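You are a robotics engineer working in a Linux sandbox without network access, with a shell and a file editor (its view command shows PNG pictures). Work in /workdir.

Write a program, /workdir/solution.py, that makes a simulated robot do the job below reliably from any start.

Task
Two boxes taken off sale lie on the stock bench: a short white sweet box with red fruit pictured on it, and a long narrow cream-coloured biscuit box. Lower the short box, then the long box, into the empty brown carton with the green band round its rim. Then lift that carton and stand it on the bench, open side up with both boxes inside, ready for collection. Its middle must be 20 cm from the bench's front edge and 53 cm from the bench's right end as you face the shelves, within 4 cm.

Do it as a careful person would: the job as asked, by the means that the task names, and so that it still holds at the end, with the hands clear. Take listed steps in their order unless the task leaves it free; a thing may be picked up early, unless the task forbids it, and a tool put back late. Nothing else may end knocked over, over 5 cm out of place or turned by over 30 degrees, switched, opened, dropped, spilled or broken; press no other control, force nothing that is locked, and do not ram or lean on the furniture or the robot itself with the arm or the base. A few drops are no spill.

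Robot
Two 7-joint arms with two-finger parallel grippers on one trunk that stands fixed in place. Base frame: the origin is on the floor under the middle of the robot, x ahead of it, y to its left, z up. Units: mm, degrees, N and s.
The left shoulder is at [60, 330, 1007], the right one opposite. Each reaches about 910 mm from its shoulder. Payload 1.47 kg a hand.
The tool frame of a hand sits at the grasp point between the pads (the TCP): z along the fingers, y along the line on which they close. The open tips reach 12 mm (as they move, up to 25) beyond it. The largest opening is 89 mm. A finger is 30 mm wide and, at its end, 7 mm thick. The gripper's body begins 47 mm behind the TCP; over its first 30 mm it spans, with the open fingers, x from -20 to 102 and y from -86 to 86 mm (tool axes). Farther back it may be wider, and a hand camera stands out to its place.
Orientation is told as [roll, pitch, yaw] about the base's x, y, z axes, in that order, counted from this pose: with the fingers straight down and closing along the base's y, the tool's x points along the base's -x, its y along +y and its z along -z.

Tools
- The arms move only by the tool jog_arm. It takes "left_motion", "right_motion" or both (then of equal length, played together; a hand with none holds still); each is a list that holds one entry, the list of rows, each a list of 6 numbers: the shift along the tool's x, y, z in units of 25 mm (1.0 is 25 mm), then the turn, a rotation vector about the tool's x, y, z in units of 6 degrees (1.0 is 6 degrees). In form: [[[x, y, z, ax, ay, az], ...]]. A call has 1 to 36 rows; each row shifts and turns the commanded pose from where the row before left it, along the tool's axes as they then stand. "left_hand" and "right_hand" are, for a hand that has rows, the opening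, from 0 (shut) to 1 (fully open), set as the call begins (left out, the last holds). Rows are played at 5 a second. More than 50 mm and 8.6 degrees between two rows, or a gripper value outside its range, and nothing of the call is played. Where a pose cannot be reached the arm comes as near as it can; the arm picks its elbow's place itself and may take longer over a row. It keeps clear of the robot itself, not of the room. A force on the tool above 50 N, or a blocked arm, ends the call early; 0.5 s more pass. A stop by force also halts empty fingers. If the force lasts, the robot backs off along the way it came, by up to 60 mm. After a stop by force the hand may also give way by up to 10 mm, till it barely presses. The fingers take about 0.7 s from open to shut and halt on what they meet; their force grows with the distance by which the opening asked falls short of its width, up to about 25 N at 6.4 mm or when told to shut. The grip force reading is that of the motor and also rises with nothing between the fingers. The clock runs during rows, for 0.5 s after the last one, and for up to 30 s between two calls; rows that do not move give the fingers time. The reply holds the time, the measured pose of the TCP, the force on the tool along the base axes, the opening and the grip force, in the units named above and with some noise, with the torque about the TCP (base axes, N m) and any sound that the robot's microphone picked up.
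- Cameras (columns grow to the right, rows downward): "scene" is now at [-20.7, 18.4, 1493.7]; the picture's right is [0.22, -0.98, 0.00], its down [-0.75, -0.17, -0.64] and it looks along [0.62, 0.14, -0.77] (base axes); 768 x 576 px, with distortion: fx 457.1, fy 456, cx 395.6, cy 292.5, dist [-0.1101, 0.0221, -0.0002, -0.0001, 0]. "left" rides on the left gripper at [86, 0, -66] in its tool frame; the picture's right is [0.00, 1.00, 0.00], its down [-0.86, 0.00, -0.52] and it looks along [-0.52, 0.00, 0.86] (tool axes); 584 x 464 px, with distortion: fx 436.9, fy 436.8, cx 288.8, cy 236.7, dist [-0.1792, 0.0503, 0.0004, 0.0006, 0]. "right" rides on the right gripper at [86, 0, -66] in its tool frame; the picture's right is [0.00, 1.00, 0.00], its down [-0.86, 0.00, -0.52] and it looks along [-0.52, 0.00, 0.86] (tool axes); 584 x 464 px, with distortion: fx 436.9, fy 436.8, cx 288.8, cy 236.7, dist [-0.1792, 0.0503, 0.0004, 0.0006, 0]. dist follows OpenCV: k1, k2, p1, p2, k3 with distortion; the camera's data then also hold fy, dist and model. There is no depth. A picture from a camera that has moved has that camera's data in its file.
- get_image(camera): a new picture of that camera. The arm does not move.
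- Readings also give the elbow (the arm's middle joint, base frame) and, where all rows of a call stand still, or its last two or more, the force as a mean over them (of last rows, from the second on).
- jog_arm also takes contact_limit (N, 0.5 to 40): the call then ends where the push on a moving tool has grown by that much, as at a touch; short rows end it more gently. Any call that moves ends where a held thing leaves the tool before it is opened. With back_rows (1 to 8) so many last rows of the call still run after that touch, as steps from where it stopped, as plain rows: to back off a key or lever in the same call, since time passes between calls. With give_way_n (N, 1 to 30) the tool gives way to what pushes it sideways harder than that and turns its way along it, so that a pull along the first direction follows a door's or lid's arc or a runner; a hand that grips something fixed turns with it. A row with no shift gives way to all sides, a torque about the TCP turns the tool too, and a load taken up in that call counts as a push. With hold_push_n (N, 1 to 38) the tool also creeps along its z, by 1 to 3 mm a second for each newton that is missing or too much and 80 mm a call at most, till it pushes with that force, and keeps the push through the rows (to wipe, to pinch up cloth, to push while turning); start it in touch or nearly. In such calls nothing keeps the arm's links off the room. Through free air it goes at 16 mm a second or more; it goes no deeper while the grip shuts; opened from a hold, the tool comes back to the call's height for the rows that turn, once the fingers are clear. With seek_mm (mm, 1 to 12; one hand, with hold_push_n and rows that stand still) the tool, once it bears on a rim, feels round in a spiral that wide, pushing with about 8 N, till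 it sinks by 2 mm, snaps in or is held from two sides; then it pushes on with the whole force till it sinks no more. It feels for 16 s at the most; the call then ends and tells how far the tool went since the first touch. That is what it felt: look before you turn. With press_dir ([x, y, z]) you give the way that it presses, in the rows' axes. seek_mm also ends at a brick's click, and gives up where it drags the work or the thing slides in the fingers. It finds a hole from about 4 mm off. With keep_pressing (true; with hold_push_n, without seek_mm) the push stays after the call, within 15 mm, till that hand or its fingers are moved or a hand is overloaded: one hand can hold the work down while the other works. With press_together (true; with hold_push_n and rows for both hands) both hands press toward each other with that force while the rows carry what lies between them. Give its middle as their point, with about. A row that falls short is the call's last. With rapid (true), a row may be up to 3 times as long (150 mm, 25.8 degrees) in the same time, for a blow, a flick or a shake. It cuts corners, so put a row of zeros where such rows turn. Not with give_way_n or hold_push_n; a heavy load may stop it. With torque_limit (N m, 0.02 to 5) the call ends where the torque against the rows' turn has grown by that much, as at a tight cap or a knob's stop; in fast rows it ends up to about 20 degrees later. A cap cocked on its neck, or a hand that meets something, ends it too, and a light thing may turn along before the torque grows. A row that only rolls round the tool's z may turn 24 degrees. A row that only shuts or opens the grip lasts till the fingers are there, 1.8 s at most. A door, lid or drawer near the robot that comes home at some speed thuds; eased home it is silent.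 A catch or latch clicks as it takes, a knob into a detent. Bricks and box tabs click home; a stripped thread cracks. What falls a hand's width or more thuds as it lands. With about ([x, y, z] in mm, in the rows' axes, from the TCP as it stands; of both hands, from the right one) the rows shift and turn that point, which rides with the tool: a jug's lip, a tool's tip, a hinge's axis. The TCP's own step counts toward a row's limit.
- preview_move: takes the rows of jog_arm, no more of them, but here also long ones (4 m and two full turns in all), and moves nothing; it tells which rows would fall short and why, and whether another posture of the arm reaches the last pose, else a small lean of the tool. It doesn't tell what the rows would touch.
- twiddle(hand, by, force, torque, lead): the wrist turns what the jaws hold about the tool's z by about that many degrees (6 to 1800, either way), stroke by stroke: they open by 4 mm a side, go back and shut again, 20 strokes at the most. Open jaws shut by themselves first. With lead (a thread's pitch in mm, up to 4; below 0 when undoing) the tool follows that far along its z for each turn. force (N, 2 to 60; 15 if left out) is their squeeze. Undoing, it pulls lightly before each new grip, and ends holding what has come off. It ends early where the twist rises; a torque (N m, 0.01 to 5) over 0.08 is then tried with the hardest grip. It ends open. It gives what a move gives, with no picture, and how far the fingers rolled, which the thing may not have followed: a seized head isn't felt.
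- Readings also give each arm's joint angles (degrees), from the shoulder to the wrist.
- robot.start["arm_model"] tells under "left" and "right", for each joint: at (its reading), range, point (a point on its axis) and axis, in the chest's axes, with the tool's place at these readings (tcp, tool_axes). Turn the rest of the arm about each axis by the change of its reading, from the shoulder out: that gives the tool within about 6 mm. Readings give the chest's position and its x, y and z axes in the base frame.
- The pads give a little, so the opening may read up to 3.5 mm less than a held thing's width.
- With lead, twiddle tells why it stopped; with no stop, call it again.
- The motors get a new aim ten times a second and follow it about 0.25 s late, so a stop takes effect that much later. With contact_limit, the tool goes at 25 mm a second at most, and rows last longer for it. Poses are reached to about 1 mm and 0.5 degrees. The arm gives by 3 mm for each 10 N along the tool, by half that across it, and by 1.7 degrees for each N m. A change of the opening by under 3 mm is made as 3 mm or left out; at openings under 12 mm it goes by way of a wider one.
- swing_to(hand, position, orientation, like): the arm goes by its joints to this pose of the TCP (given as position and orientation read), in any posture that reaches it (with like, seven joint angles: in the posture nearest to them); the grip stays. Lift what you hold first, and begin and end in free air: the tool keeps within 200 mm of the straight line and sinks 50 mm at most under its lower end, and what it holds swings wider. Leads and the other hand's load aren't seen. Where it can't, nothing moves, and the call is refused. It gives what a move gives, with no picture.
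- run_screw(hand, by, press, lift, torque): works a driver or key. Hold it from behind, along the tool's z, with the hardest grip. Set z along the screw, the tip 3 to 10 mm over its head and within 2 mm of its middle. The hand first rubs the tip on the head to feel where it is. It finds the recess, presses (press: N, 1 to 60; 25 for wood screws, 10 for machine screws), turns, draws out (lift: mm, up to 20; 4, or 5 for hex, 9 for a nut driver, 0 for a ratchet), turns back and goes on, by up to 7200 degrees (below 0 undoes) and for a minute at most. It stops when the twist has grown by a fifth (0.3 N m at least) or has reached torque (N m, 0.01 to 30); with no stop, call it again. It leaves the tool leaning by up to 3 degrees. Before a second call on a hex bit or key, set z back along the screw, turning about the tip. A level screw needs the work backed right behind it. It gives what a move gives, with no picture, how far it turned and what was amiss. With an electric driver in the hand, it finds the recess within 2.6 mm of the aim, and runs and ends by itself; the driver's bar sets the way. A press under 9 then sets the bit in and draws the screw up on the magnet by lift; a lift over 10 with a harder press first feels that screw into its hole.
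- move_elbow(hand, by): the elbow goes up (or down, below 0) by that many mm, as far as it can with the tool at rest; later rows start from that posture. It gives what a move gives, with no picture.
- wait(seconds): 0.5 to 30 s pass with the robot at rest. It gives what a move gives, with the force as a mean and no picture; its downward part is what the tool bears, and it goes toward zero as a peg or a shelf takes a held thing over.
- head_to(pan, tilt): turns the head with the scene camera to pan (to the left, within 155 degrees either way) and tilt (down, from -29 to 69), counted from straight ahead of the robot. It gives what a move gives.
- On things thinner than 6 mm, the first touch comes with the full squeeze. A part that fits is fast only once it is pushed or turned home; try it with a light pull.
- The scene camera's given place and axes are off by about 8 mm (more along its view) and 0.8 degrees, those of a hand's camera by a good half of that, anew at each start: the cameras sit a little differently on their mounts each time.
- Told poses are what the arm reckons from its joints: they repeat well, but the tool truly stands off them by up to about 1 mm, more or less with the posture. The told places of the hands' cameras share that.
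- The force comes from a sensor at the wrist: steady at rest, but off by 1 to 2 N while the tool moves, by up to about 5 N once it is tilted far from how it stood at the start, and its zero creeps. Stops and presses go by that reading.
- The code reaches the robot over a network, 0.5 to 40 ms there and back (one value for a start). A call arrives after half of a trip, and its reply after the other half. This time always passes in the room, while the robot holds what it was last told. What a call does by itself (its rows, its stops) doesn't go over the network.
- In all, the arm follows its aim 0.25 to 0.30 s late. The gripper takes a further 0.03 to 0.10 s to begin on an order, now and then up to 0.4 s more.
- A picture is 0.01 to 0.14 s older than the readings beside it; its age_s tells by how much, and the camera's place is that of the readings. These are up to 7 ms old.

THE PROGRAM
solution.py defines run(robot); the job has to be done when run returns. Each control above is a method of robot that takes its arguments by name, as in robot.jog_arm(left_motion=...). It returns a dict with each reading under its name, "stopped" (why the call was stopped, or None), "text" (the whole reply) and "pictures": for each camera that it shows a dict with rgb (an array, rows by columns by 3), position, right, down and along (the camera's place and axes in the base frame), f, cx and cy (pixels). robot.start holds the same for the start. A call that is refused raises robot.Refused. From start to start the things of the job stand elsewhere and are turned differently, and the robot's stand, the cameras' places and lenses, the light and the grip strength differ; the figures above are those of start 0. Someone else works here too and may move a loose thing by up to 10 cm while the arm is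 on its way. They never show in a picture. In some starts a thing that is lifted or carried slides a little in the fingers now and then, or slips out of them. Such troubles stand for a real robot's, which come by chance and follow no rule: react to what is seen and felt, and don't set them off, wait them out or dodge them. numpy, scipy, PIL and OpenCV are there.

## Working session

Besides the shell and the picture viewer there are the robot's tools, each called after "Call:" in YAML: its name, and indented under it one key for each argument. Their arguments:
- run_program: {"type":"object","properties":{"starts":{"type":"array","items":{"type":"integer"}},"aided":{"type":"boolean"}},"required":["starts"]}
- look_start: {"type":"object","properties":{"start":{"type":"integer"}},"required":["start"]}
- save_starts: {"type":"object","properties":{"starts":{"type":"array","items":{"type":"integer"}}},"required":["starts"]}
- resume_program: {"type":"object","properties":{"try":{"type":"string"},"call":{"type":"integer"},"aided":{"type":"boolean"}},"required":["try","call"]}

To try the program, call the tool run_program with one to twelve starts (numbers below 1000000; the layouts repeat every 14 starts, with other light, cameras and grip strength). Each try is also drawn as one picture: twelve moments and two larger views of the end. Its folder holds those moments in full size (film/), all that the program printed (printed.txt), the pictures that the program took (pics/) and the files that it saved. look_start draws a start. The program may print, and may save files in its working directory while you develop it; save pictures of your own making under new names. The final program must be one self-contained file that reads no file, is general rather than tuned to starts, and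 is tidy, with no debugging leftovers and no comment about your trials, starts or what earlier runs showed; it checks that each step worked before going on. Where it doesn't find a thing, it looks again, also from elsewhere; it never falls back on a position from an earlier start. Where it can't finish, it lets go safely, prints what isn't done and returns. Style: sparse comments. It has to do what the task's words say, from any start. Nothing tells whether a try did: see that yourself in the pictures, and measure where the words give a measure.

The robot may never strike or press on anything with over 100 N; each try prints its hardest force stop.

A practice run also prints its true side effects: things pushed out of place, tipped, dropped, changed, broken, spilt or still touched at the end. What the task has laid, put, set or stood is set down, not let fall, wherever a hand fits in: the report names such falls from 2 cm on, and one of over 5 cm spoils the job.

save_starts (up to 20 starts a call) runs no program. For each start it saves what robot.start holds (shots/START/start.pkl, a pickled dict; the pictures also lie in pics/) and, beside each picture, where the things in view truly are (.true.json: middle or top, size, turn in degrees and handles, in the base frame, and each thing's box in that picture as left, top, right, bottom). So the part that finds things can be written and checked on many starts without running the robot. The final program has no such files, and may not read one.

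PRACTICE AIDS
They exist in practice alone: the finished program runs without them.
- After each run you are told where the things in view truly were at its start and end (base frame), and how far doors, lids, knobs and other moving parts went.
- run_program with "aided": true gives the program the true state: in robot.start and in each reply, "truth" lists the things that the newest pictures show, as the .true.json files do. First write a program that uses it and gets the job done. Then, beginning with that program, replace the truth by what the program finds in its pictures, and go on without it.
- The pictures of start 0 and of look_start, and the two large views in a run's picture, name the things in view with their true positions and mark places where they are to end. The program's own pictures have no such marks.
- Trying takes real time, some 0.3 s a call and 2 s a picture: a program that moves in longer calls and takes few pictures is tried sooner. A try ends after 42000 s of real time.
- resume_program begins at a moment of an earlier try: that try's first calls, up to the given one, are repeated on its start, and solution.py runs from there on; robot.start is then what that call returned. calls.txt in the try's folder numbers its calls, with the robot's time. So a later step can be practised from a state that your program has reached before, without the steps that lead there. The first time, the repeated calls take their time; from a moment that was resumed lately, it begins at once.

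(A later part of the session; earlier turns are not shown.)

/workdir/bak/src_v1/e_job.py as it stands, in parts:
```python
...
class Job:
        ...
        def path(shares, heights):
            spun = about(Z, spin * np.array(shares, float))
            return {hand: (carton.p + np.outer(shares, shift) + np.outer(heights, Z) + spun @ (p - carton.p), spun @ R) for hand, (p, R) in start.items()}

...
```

Call:
run_program:
  starts: [112,113,114,115,116,117,118,119,120,121,122,123]

```text
start 112: the program ran to its end; ended at 248 s after 124 calls; force stops 0; side effects: none; picture: runs/028_start112/film.png
truly, at the start (base frame, mm): haw sweet box middle [726.0, -246.0, 805.0], turned -145.0 degrees; green-banded carton middle [606.0, 53.0, 900.0], turned -164.0 degrees; cream biscuit box middle [557.0, 414.0, 803.0], turned 80.0 degrees; stock bench top [767.0, -50.0, 780.0], turned -90.0 degrees
truly, at the end (base frame, mm): haw sweet box middle [591.0, -157.0, 810.0]; green-banded carton middle [609.0, -201.0, 900.0], turned -164.0 degrees; cream biscuit box middle [621.0, -242.0, 808.0]; stock bench top [767.0, -50.0, 780.0], turned -90.0 degrees; surface spray trigger middle [698.0, 610.0, 1005.0], turned to -0.0 degrees (shut 0.0, open 20.0); front flap of the carton of toast middle [799.0, -575.0, 1086.0], turned to 9.0 degrees (shut -90.0, open 60.0)
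truly, parts that move: front flap of the carton of toast turns from -90 (shut) to 60 (open) degrees: 9 at the start, 9 to 9 on the way, 9 at the end; surface spray trigger turns from 0 (shut) to 20 (open) degrees: -0 at the start, -0 to -0 on the way, -0 at the end; left flap of the carton of toast turns from -90 (shut) to 60 (open) degrees: 5 at the start, 5 to 5 on the way, 5 at the end; print key slides from 0 (shut) to 4 (open) mm: -0 at the start, -0 to -0 on the way, -0 at the end; top drawer slides from 0 (shut) to 475 (open) mm: 0 at the start, 0 to 0 on the way, 0 at the end; printer power switch slides from 0 (shut) to 14 (open) mm: 14 at the start, 14 to 14 on the way, 14 at the end; printer lid turns from 0 (shut) to 105 (open) degrees: -0 at the start, -0 to -0 on the way, -0 at the end; left bench cupboard door turns from 0 (shut) to 108 (open) degrees: 0 at the start, 0 to 0 on the way, 0 at the end
Done: both boxes lie in the carton, and it stands ready for collection.

start 113: the program ran to its end; ended at 246 s after 127 calls; force stops 0; side effects: none; picture: runs/028_start113/film.png
truly, at the start (base frame, mm): haw sweet box middle [633.0, -165.0, 805.0], turned -60.0 degrees; green-banded carton middle [610.0, 92.0, 900.0], turned -107.0 degrees; cream biscuit box middle [452.0, 470.0, 803.0], turned -105.0 degrees; stock bench top [767.0, 0.0, 780.0], turned -90.0 degrees
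truly, at the end (base frame, mm): haw sweet box middle [562.0, -144.0, 810.0]; green-banded carton middle [610.0, -149.0, 900.0], turned -106.0 degrees; cream biscuit box middle [649.0, -163.0, 808.0]; stock bench top [767.0, 0.0, 780.0], turned -90.0 degrees; front flap of the carton of toast middle [799.0, -525.0, 1086.0], turned to 9.0 degrees (shut -90.0, open 60.0)
truly, parts that move: front flap of the carton of toast turns from -90 (shut) to 60 (open) degrees: 9 at the start, 9 to 9 on the way, 9 at the end; left flap of the carton of toast turns from -90 (shut) to 60 (open) degrees: 5 at the start, 5 to 5 on the way, 5 at the end; right bench cupboard door turns from 0 (shut) to 108 (open) degrees: 0 at the start, 0 to 0 on the way, 0 at the end; print key slides from 0 (shut) to 4 (open) mm: -0 at the start, -0 to -0 on the way, -0 at the end; top drawer slides from 0 (shut) to 475 (open) mm: 0 at the start, 0 to 0 on the way, 0 at the end; left bench cupboard door turns from 0 (shut) to 108 (open) degrees: 0 at the start, 0 to 0 on the way, 0 at the end; surface spray trigger turns from 0 (shut) to 20 (open) degrees: -0 at the start, -0 to -0 on the way, -0 at the end; printer power switch slides from 0 (shut) to 14 (open) mm: 14 at the start, 14 to 14 on the way, 14 at the end
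Done: both boxes lie in the carton, and it stands ready for collection.

start 114: the program ran to its end; ended at 238 s after 122 calls; force stops 0; side effects: none; picture: runs/028_start114/film.png
truly, at the start (base frame, mm): haw sweet box middle [635.0, -315.0, 805.0], turned 23.0 degrees; green-banded carton middle [620.0, -5.0, 900.0], turned -89.0 degrees; cream biscuit box middle [721.0, 300.0, 803.0], turned -2.0 degrees
truly, at the end (base frame, mm): haw sweet box middle [605.0, -197.0, 810.0]; green-banded carton middle [658.0, -201.0, 900.0], turned -89.0 degrees; cream biscuit box middle [702.0, -198.0, 808.0]; stock bench top [817.0, -50.0, 780.0], turned -90.0 degrees
truly, parts that move: front flap of the carton of toast turns from -90 (shut) to 60 (open) degrees: 9 at the start, 9 to 9 on the way, 9 at the end; surface spray trigger turns from 0 (shut) to 20 (open) degrees: -0 at the start, -0 to -0 on the way, -0 at the end; left flap of the carton of toast turns from -90 (shut) to 60 (open) degrees: 5 at the start, 5 to 5 on the way, 5 at the end; right bench cupboard door turns from 0 (shut) to 108 (open) degrees: 0 at the start, 0 to 0 on the way, 0 at the end; left bench cupboard door turns from 0 (shut) to 108 (open) degrees: 0 at the start, 0 to 0 on the way, 0 at the end; print key slides from 0 (shut) to 4 (open) mm: -0 at the start, -0 to -0 on the way, -0 at the end; printer power switch slides from 0 (shut) to 14 (open) mm: 14 at the start, 14 to 14 on the way, 14 at the end; printer lid turns from 0 (shut) to 105 (open) degrees: -0 at the start, -0 to -0 on the way, -0 at the end
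Done: both boxes lie in the carton, and it stands ready for collection.

start 115: the program ran to its end; ended at 234 s after 124 calls; force stops 0; side effects: none; picture: runs/028_start115/film.png
truly, at the start (base frame, mm): haw sweet box middle [698.0, -406.0, 805.0], turned 79.0 degrees; green-banded carton middle [556.0, 91.0, 900.0], turned 93.0 degrees; cream biscuit box middle [571.0, 365.0, 803.0], turned -162.0 degrees
truly, at the end (base frame, mm): haw sweet box middle [554.0, -153.0, 810.0]; green-banded carton middle [610.0, -150.0, 900.0], turned 94.0 degrees; cream biscuit box middle [646.0, -150.0, 808.0]; stock bench top [767.0, 0.0, 780.0], turned -90.0 degrees; front flap of the carton of toast middle [799.0, -525.0, 1086.0], turned to 9.0 degrees (shut -90.0, open 60.0)
truly, parts that move: front flap of the carton of toast turns from -90 (shut) to 60 (open) degrees: 9 at the start, 9 to 9 on the way, 9 at the end; left flap of the carton of toast turns from -90 (shut) to 60 (open) degrees: 5 at the start, 5 to 5 on the way, 5 at the end; right flap of the carton of toast turns from -90 (shut) to 60 (open) degrees: 7 at the start, 7 to 7 on the way, 7 at the end; back flap of the carton of toast turns from -90 (shut) to 60 (open) degrees: 1 at the start, 1 to 1 on the way, 1 at the end; print key slides from 0 (shut) to 4 (open) mm: -0 at the start, -0 to -0 on the way, -0 at the end; top drawer slides from 0 (shut) to 475 (open) mm: 0 at the start, 0 to 0 on the way, 0 at the end; left bench cupboard door turns from 0 (shut) to 108 (open) degrees: 0 at the start, 0 to 0 on the way, 0 at the end; surface spray trigger turns from 0 (shut) to 20 (open) degrees: -0 at the start, -0 to -0 on the way, -0 at the end
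Done: both boxes lie in the carton, and it stands ready for collection.

start 116: the program ran to its end; ended at 238 s after 124 calls; force stops 0; side effects: none; picture: runs/028_start116/film.png
truly, at the start (base frame, mm): haw sweet box middle [738.0, -215.0, 805.0], turned -127.0 degrees; green-banded carton middle [458.0, 29.0, 900.0], turned -3.0 degrees; cream biscuit box middle [405.0, 397.0, 803.0], turned -87.0 degrees
truly, at the end (base frame, mm): haw sweet box middle [582.0, -158.0, 810.0]; green-banded carton middle [560.0, -200.0, 900.0], turned -2.0 degrees; cream biscuit box middle [558.0, -250.0, 808.0]; stock bench top [717.0, -50.0, 780.0], turned -90.0 degrees; front flap of the carton of toast middle [749.0, -575.0, 1086.0], turned to 9.0 degrees (shut -90.0, open 60.0); surface spray trigger middle [648.0, 610.0, 1005.0], turned to -0.0 degrees (shut 0.0, open 20.0)
truly, parts that move: front flap of the carton of toast turns from -90 (shut) to 60 (open) degrees: 9 at the start, 9 to 9 on the way, 9 at the end; surface spray trigger turns from 0 (shut) to 20 (open) degrees: -0 at the start, -0 to -0 on the way, -0 at the end; left flap of the carton of toast turns from -90 (shut) to 60 (open) degrees: 5 at the start, 5 to 5 on the way, 5 at the end; print key slides from 0 (shut) to 4 (open) mm: -0 at the start, -0 to -0 on the way, -0 at the end; top drawer slides from 0 (shut) to 475 (open) mm: 0 at the start, 0 to 0 on the way, 0 at the end; left bench cupboard door turns from 0 (shut) to 108 (open) degrees: 0 at the start, 0 to 0 on the way, 0 at the end; printer power switch slides from 0 (shut) to 14 (open) mm: 14 at the start, 14 to 14 on the way, 14 at the end; second drawer slides from 0 (shut) to 475 (open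) mm: 0 at the start, 0 to 0 on the way, 0 at the end
Done: both boxes lie in the carton, and it stands ready for collection.

start 117: the program ran to its end; ended at 307 s after 161 calls; force stops 0; side effects: none; picture: runs/028_start117/film.png
truly, at the start (base frame, mm): haw sweet box middle [756.0, -274.0, 805.0], turned -92.0 degrees; green-banded carton middle [562.0, -29.0, 900.0], turned 64.0 degrees; cream biscuit box middle [487.0, 327.0, 803.0], turned 35.0 degrees
truly, at the end (base frame, mm): haw sweet box middle [555.0, -218.0, 810.0]; green-banded carton middle [611.0, -252.0, 900.0], turned 64.0 degrees; cream biscuit box middle [650.0, -269.0, 808.0]; stock bench top [767.0, -100.0, 780.0], turned -90.0 degrees; surface spray trigger middle [698.0, 560.0, 1005.0], turned to -0.0 degrees (shut 0.0, open 20.0)
truly, parts that move: surface spray trigger turns from 0 (shut) to 20 (open) degrees: -0 at the start, -0 to -0 on the way, -0 at the end; front flap of the carton of toast turns from -90 (shut) to 60 (open) degrees: 9 at the start, 9 to 9 on the way, 9 at the end; left flap of the carton of toast turns from -90 (shut) to 60 (open) degrees: 5 at the start, 5 to 5 on the way, 5 at the end; print key slides from 0 (shut) to 4 (open) mm: -0 at the start, -0 to -0 on the way, -0 at the end; top drawer slides from 0 (shut) to 475 (open) mm: 0 at the start, 0 to 0 on the way, 0 at the end; left bench cupboard door turns from 0 (shut) to 108 (open) degrees: 0 at the start, 0 to 0 on the way, 0 at the end; printer power switch slides from 0 (shut) to 14 (open) mm: 14 at the start, 14 to 14 on the way, 14 at the end; printer lid turns from 0 (shut) to 105 (open) degrees: -0 at the start, -0 to -0 on the way, -0 at the end
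Looking again: the fingers missed the sweet box
Done: both boxes lie in the carton, and it stands ready for collection.

start 118: the program ran to its end; ended at 354 s after 180 calls; force stops 0; side effects: none; picture: runs/028_start118/film.png
truly, at the start (base frame, mm): haw sweet box middle [752.0, -226.0, 805.0], turned -100.0 degrees; green-banded carton middle [628.0, 90.0, 900.0], turned 101.0 degrees; cream biscuit box middle [555.0, 411.0, 803.0], turned -118.0 degrees; stock bench top [768.0, 0.0, 780.0], turned -90.0 degrees
truly, at the end (base frame, mm): haw sweet box middle [557.0, -166.0, 810.0]; green-banded carton middle [609.0, -151.0, 900.0], turned 101.0 degrees; cream biscuit box middle [650.0, -146.0, 808.0]; stock bench top [768.0, 0.0, 780.0], turned -90.0 degrees; front flap of the carton of toast middle [799.0, -525.0, 1086.0], turned to 9.0 degrees (shut -90.0, open 60.0)
truly, parts that move: front flap of the carton of toast turns from -90 (shut) to 60 (open) degrees: 9 at the start, 9 to 9 on the way, 9 at the end; left flap of the carton of toast turns from -90 (shut) to 60 (open) degrees: 5 at the start, 5 to 5 on the way, 5 at the end; print key slides from 0 (shut) to 4 (open) mm: -0 at the start, -0 to -0 on the way, -0 at the end; top drawer slides from 0 (shut) to 475 (open) mm: 0 at the start, 0 to 0 on the way, 0 at the end; left bench cupboard door turns from 0 (shut) to 108 (open) degrees: 0 at the start, 0 to 0 on the way, 0 at the end; surface spray trigger turns from 0 (shut) to 20 (open) degrees: -0 at the start, -0 to -0 on the way, -0 at the end; printer power switch slides from 0 (shut) to 14 (open) mm: 14 at the start, 14 to 14 on the way, 14 at the end; printer lid turns from 0 (shut) to 105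 (open) degrees: -0 at the start, -0 to -0 on the way, -0 at the end
Looking again: the load slipped out of the fingers
Done: both boxes lie in the carton, and it stands ready for collection.

start 119: the program ran to its end; ended at 238 s after 124 calls; force stops 0; side effects: none; picture: runs/028_start119/film.png
truly, at the start (base frame, mm): haw sweet box middle [624.0, -404.0, 805.0], turned -23.0 degrees; green-banded carton middle [618.0, -14.0, 900.0], turned 90.0 degrees; cream biscuit box middle [644.0, 251.0, 803.0], turned 150.0 degrees; stock bench top [768.0, -50.0, 780.0], turned -90.0 degrees
truly, at the end (base frame, mm): haw sweet box middle [556.0, -207.0, 810.0]; green-banded carton middle [609.0, -199.0, 900.0], turned 91.0 degrees; cream biscuit box middle [645.0, -198.0, 808.0]; stock bench top [768.0, -50.0, 780.0], turned -90.0 degrees; surface spray trigger middle [698.0, 610.0, 1005.0], turned to -0.0 degrees (shut 0.0, open 20.0); front flap of the carton of toast middle [799.0, -575.0, 1086.0], turned to 9.0 degrees (shut -90.0, open 60.0)
truly, parts that move: front flap of the carton of toast turns from -90 (shut) to 60 (open) degrees: 9 at the start, 9 to 9 on the way, 9 at the end; surface spray trigger turns from 0 (shut) to 20 (open) degrees: -0 at the start, -0 to -0 on the way, -0 at the end; left flap of the carton of toast turns from -90 (shut) to 60 (open) degrees: 5 at the start, 5 to 5 on the way, 5 at the end; right bench cupboard door turns from 0 (shut) to 108 (open) degrees: 0 at the start, 0 to 0 on the way, 0 at the end; left bench cupboard door turns from 0 (shut) to 108 (open) degrees: 0 at the start, 0 to 0 on the way, 0 at the end; print key slides from 0 (shut) to 4 (open) mm: -0 at the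 start, -0 to -0 on the way, -0 at the end; printer power switch slides from 0 (shut) to 14 (open) mm: 14 at the start, 14 to 14 on the way, 14 at the end; printer lid turns from 0 (shut) to 105 (open) degrees: -0 at the start, -0 to -0 on the way, -0 at the end
Done: both boxes lie in the carton, and it stands ready for collection.

start 120: the program ran to its end; ended at 229 s after 122 calls; force stops 0; side effects: none; picture: runs/028_start120/film.png
truly, at the start (base frame, mm): haw sweet box middle [505.0, -379.0, 805.0], turned 136.0 degrees; green-banded carton middle [550.0, -10.0, 900.0], turned 65.0 degrees; cream biscuit box middle [605.0, 269.0, 803.0], turned 1.0 degrees; stock bench top [718.0, 0.0, 780.0], turned -90.0 degrees
truly, at the end (base frame, mm): haw sweet box middle [513.0, -154.0, 810.0]; green-banded carton middle [561.0, -150.0, 900.0], turned 65.0 degrees; cream biscuit box middle [606.0, -169.0, 808.0]; stock bench top [718.0, 0.0, 780.0], turned -90.0 degrees; front flap of the carton of toast middle [749.0, -525.0, 1086.0], turned to 9.0 degrees (shut -90.0, open 60.0); surface spray trigger middle [648.0, 660.0, 1005.0], turned to -0.0 degrees (shut 0.0, open 20.0)
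truly, parts that move: front flap of the carton of toast turns from -90 (shut) to 60 (open) degrees: 9 at the start, 9 to 9 on the way, 9 at the end; left flap of the carton of toast turns from -90 (shut) to 60 (open) degrees: 5 at the start, 5 to 5 on the way, 5 at the end; surface spray trigger turns from 0 (shut) to 20 (open) degrees: -0 at the start, -0 to -0 on the way, -0 at the end; right bench cupboard door turns from 0 (shut) to 108 (open) degrees: 0 at the start, 0 to 0 on the way, 0 at the end; left bench cupboard door turns from 0 (shut) to 108 (open) degrees: 0 at the start, 0 to 0 on the way, 0 at the end; print key slides from 0 (shut) to 4 (open) mm: -0 at the start, -0 to -0 on the way, -0 at the end; printer power switch slides from 0 (shut) to 14 (open) mm: 14 at the start, 14 to 14 on the way, 14 at the end; printer lid turns from 0 (shut) to 105 (open) degrees: -0 at the start, -0 to -0 on the way, -0 at the end
Done: both boxes lie in the carton, and it stands ready for collection.

start 121: the program ran to its end; ended at 245 s after 124 calls; force stops 0; side effects: none; picture: runs/028_start121/film.png
truly, at the start (base frame, mm): haw sweet box middle [517.0, -416.0, 805.0], turned 179.0 degrees; green-banded carton middle [589.0, -94.0, 900.0], turned 153.0 degrees; cream biscuit box middle [499.0, 211.0, 803.0], turned -158.0 degrees; stock bench top [768.0, -100.0, 780.0], turned -90.0 degrees
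truly, at the end (base frame, mm): haw sweet box middle [628.0, -206.0, 810.0]; green-banded carton middle [610.0, -251.0, 900.0], turned 153.0 degrees; cream biscuit box middle [588.0, -293.0, 808.0]; stock bench top [768.0, -100.0, 780.0], turned -90.0 degrees; surface spray trigger middle [698.0, 560.0, 1005.0], turned to -0.0 degrees (shut 0.0, open 20.0)
truly, parts that move: surface spray trigger turns from 0 (shut) to 20 (open) degrees: -0 at the start, -0 to -0 on the way, -0 at the end; front flap of the carton of toast turns from -90 (shut) to 60 (open) degrees: 9 at the start, 9 to 9 on the way, 9 at the end; left flap of the carton of toast turns from -90 (shut) to 60 (open) degrees: 5 at the start, 5 to 5 on the way, 5 at the end; right bench cupboard door turns from 0 (shut) to 108 (open) degrees: 0 at the start, 0 to 0 on the way, 0 at the end; print key slides from 0 (shut) to 4 (open) mm: -0 at the start, -0 to -0 on the way, -0 at the end; left bench cupboard door turns from 0 (shut) to 108 (open) degrees: 0 at the start, 0 to 0 on the way, 0 at the end; top drawer slides from 0 (shut) to 475 (open) mm: 0 at the start, 0 to 0 on the way, 0 at the end; printer power switch slides from 0 (shut) to 14 (open) mm: 14 at the start, 14 to 14 on the way, 14 at the end
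Done: both boxes lie in the carton, and it stands ready for collection.

start 122: the program ran to its end; ended at 348 s after 181 calls; force stops 0; side effects: none; picture: runs/028_start122/film.png
truly, at the start (base frame, mm): haw sweet box middle [708.0, -330.0, 805.0], turned 102.0 degrees; green-banded carton middle [663.0, -132.0, 900.0], turned -91.0 degrees; cream biscuit box middle [504.0, 345.0, 803.0], turned 175.0 degrees; stock bench top [768.0, -50.0, 780.0], turned -90.0 degrees
truly, at the end (base frame, mm): haw sweet box middle [550.0, -221.0, 810.0]; green-banded carton middle [610.0, -201.0, 900.0], turned -91.0 degrees; cream biscuit box middle [653.0, -202.0, 808.0]; stock bench top [768.0, -50.0, 780.0], turned -90.0 degrees; surface spray trigger middle [698.0, 610.0, 1005.0], turned to -0.0 degrees (shut 0.0, open 20.0); front flap of the carton of toast middle [799.0, -575.0, 1086.0], turned to 9.0 degrees (shut -90.0, open 60.0)
truly, parts that move: front flap of the carton of toast turns from -90 (shut) to 60 (open) degrees: 9 at the start, 9 to 9 on the way, 9 at the end; surface spray trigger turns from 0 (shut) to 20 (open) degrees: -0 at the start, -0 to -0 on the way, -0 at the end; left flap of the carton of toast turns from -90 (shut) to 60 (open) degrees: 5 at the start, 5 to 5 on the way, 5 at the end; right bench cupboard door turns from 0 (shut) to 108 (open) degrees: 0 at the start, 0 to 0 on the way, 0 at the end; left bench cupboard door turns from 0 (shut) to 108 (open) degrees: 0 at the start, 0 to 0 on the way, 0 at the end; print key slides from 0 (shut) to 4 (open) mm: -0 at the start, -0 to -0 on the way, -0 at the end; printer power switch slides from 0 (shut) to 14 (open) mm: 14 at the start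, 14 to 14 on the way, 14 at the end; printer lid turns from 0 (shut) to 105 (open) degrees: -0 at the start, -0 to -0 on the way, -0 at the end
Looking again: the biscuit box needs a better grip
Done: both boxes lie in the carton, and it stands ready for collection.

start 123: the program ran to its end; ended at 295 s after 158 calls; force stops 0; side effects: none; picture: runs/028_start123/film.png
truly, at the start (base frame, mm): haw sweet box middle [664.0, -370.0, 805.0], turned 10.0 degrees; green-banded carton middle [612.0, 1.0, 900.0], turned 103.0 degrees; cream biscuit box middle [775.0, 326.0, 803.0], turned 24.0 degrees
truly, at the end (base frame, mm): haw sweet box middle [607.0, -169.0, 810.0]; green-banded carton middle [659.0, -151.0, 900.0], turned 103.0 degrees; cream biscuit box middle [700.0, -141.0, 808.0]; stock bench top [818.0, 0.0, 780.0], turned -90.0 degrees
truly, parts that move: front flap of the carton of toast turns from -90 (shut) to 60 (open) degrees: 9 at the start, 9 to 9 on the way, 9 at the end; left flap of the carton of toast turns from -90 (shut) to 60 (open) degrees: 5 at the start, 5 to 5 on the way, 5 at the end; right bench cupboard door turns from 0 (shut) to 108 (open) degrees: 0 at the start, 0 to 0 on the way, 0 at the end; left bench cupboard door turns from 0 (shut) to 108 (open) degrees: 0 at the start, 0 to 0 on the way, 0 at the end; surface spray trigger turns from 0 (shut) to 20 (open) degrees: -0 at the start, -0 to -0 on the way, -0 at the end; print key slides from 0 (shut) to 4 (open) mm: -0 at the start, -0 to -0 on the way, -0 at the end; printer lid turns from 0 (shut) to 105 (open) degrees: -0 at the start, -0 to -0 on the way, -0 at the end; printer power switch slides from 0 (shut) to 14 (open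) mm: 14 at the start, 14 to 14 on the way, 14 at the end
Looking again: the biscuit box has been moved
Done: both boxes lie in the carton, and it stands ready for collection.
```

View /workdir/runs/028_start118/film.png

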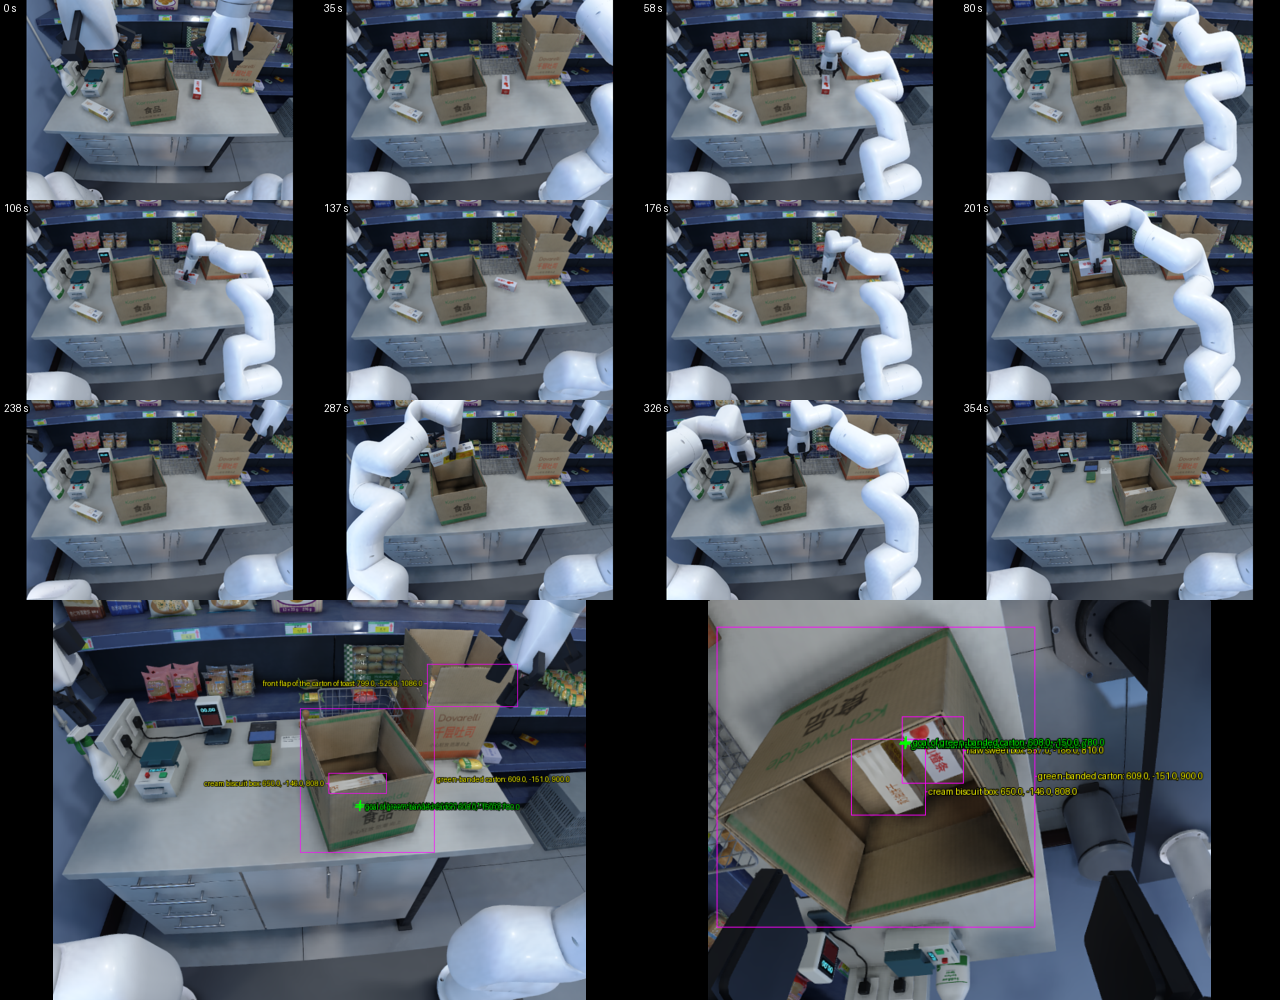

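View /workdir/runs/028_start117/film.png

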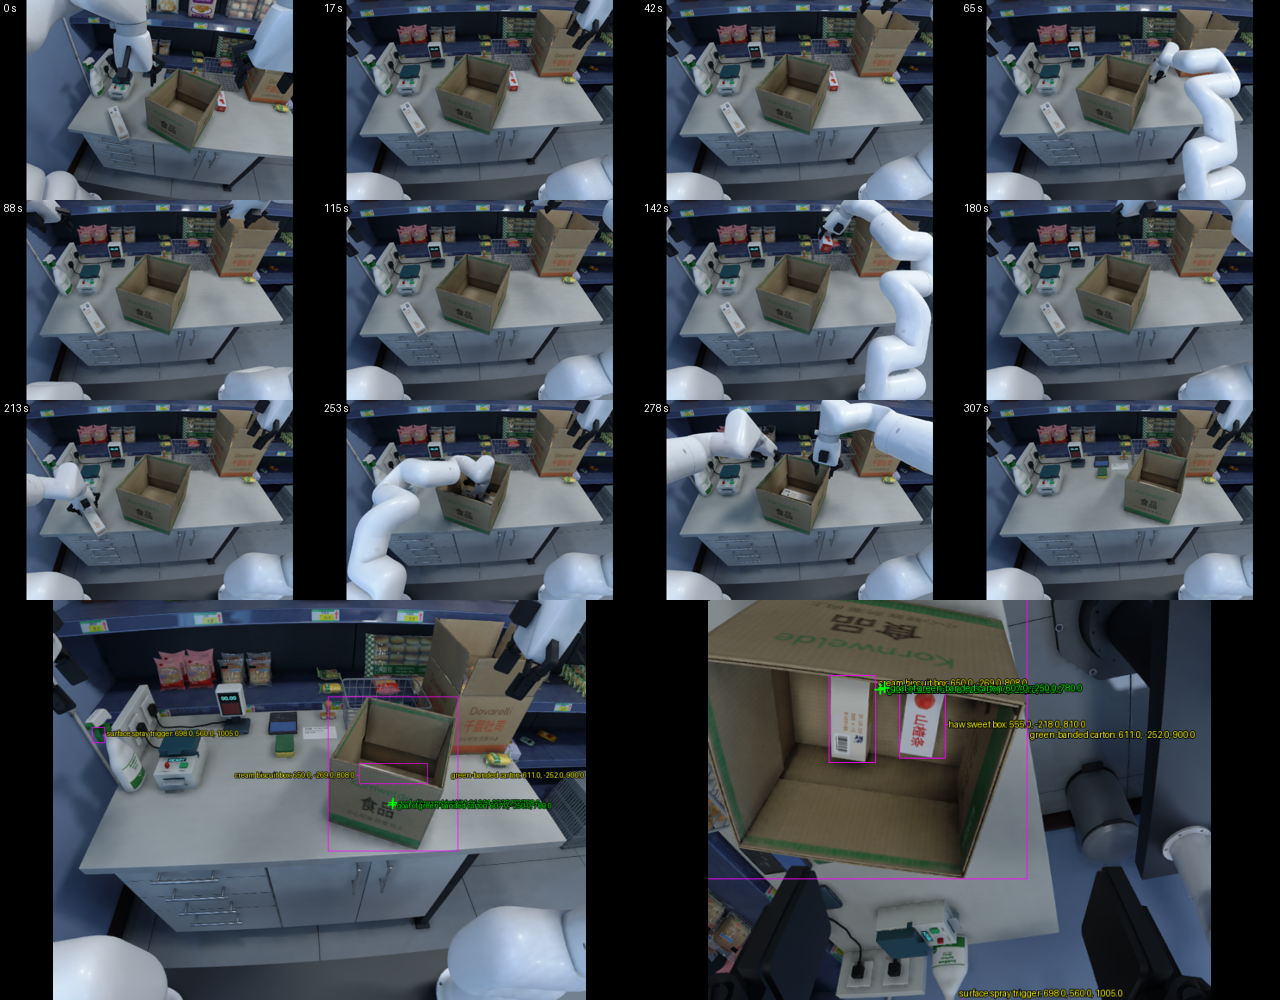

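```bash
cd /workdir && md5sum solution.py runs/028_start118/solution.py runs/027_start100/solution.py && cut -c1-170 runs/028_start118/calls.txt | grep -v get_image | head -130; ls runs/028_start118/pics | grep png | tr '\n' ' '
```

```text
dd928e79a56bc10b5ad914a93e3df2ef  solution.py
dd928e79a56bc10b5ad914a93e3df2ef  runs/028_start118/solution.py
dd928e79a56bc10b5ad914a93e3df2ef  runs/027_start100/solution.py
1 1.1 s head_to
2 4.3 s jog_arm
3 5.3 s wait
6 8.7 s jog_arm
7 9.7 s wait
10 13.3 s jog_arm
11 14.5 s swing_to
12 15.5 s wait
16 34.9 s jog_arm
17 35.9 s wait
19 37.2 s jog_arm
20 38.2 s wait
22 39.4 s jog_arm
23 40.4 s wait
25 41.4 s wait
28 47.1 s jog_arm
29 57.7 s jog_arm
30 58.7 s wait
33 62.6 s jog_arm
34 64.4 s jog_arm
35 65.4 s wait
37 66.8 s jog_arm
38 69.7 s jog_arm
39 70.8 s wait
41 74.5 s wait
44 80.0 s jog_arm
45 81.0 s wait
47 85.1 s wait
50 88.8 s jog_arm
51 96.3 s jog_arm
52 106.0 s jog_arm
53 109.7 s jog_arm
54 111.7 s jog_arm
55 114.8 s jog_arm
56 116.1 s jog_arm
57 121.1 s jog_arm
58 122.1 s head_to
59 128.2 s jog_arm
60 129.2 s wait
63 132.6 s jog_arm
64 133.6 s wait
67 137.2 s jog_arm
68 138.2 s wait
72 153.1 s jog_arm
73 154.1 s wait
75 155.4 s jog_arm
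76 156.4 s wait
78 157.7 s jog_arm
79 158.7 s wait
81 159.8 s wait
84 165.4 s jog_arm
85 176.1 s jog_arm
86 177.1 s wait
89 181.1 s jog_arm
90 182.9 s jog_arm
91 183.9 s wait
93 187.7 s jog_arm
94 188.7 s wait
96 196.6 s jog_arm
97 197.6 s wait
99 201.0 s wait
103 204.2 s jog_arm
104 213.5 s jog_arm
105 217.2 s jog_arm
106 218.7 s jog_arm
107 221.7 s jog_arm
108 224.2 s jog_arm
109 225.2 s wait
113 231.8 s jog_arm
114 236.0 s jog_arm
115 237.0 s wait
117 238.2 s jog_arm
118 239.2 s wait
120 240.4 s jog_arm
121 241.4 s wait
123 242.4 s wait
126 247.3 s jog_arm
127 257.2 s jog_arm
128 258.2 s wait
131 261.9 s jog_arm
132 264.2 s jog_arm
133 265.2 s wait
135 268.2 s jog_arm
136 270.3 s jog_arm
137 271.3 s wait
139 277.4 s jog_arm
140 281.2 s jog_arm
141 282.2 s wait
143 286.6 s wait
147 288.3 s jog_arm
148 298.1 s jog_arm
149 302.0 s jog_arm
150 303.8 s jog_arm
151 306.9 s jog_arm
152 311.2 s jog_arm
153 312.2 s wait
157 318.6 s jog_arm
158 320.1 s wait
162 325.0 s jog_arm
163 326.0 s wait
167 330.7 s jog_arm
168 331.7 s wait
170 333.7 s jog_arm
171 335.7 s jog_arm
172 340.4 s jog_arm
173 344.1 s jog_arm
174 345.8 s jog_arm
175 348.8 s jog_arm
176 352.8 s jog_arm
177 353.8 s wait
000_left.png 000_right.png 000_scene.png 005_left.png 006_right.png 009_left.png 010_right.png 015_left.png 016_right.png 017_scene.png 021_right.png 024_right.png 028_right.png 030_scene.png 031_left.png 037_right.png 038_scene.png 043_right.png 048_right.png 050_scene.png 051_left.png 055_right.png 058_scene.png 059_left.png 076_left.png 077_right.png 080_left.png 081_right.png 085_left.png 086_right.png 087_scene.png 091_right.png 094_right.png 097_right.png 099_scene.png 100_left.png 105_right.png 106_scene.png 110_right.png 114_right.png 118_right.png 120_right.png 121_scene.png 122_left.png 132_right.png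 133_scene.png 134_left.png 138_left.png 142_left.png 145_left.png 147_scene.png 148_right.png 153_left.png 154_scene.png 158_left.png 162_left.png 167_left.png 169_left.png 170_scene.png 171_right.png 180_left.png 181_scene.png 182_right.png 185_left.png 186_right.png 187_scene.png 190_left.png 191_right.png 192_scene.png 195_scene.png 205_left.png 206_right.png 207_scene.png 
```

```bash
cd /workdir && md5sum solution.py && ls runs/028_start117/pics | grep png | sed -n 12,32p | tr '\n' ' ' && python3 - <<'EOF'
import cv2, numpy as np, glob, os
def tile(p):
    im=cv2.resize(cv2.imread(p),(400,318)); cv2.putText(im,p.split('/')[1][4:]+' '+os.path.basename(p),(5,20),0,0.6,(0,255,255),2); return im
a=[f'runs/028_start118/pics/{n}_right.png' for n in ('037','043','048','055')]
b=sorted(glob.glob('runs/028_start117/pics/*_right.png'))
b=[p for p in b if 27<=int(os.path.basename(p)[:3])][:4]
cv2.imwrite('check_117_118.png',np.vstack([np.hstack([tile(p) for p in a]),np.hstack([tile(p) for p in b])]))
EOF
```

```text
dd928e79a56bc10b5ad914a93e3df2ef  solution.py
025_right.png 029_right.png 031_scene.png 032_left.png 038_right.png 039_scene.png 054_left.png 055_right.png 059_left.png 060_right.png 063_left.png 064_right.png 065_scene.png 069_right.png 072_right.png 076_right.png 078_scene.png 079_left.png 084_right.png 085_scene.png 089_right.png 
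```

View /workdir/check_117_118.png

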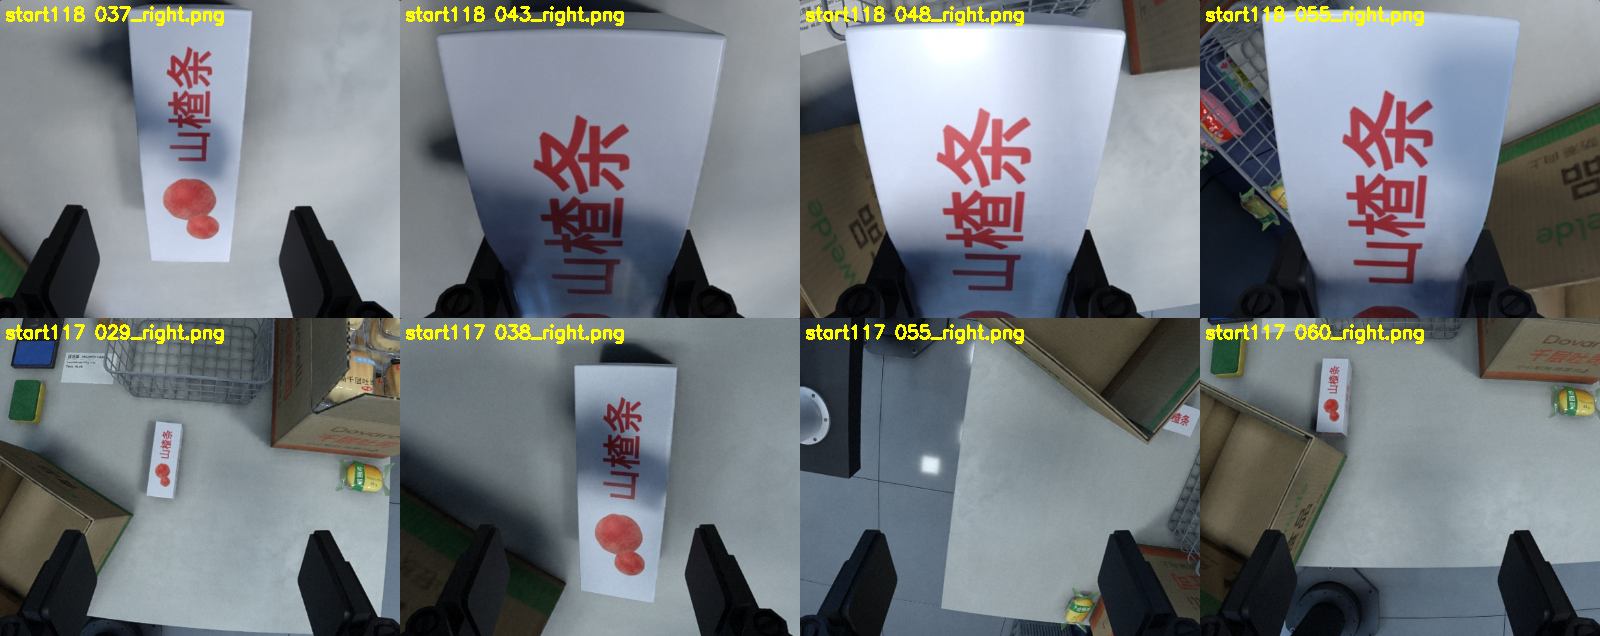

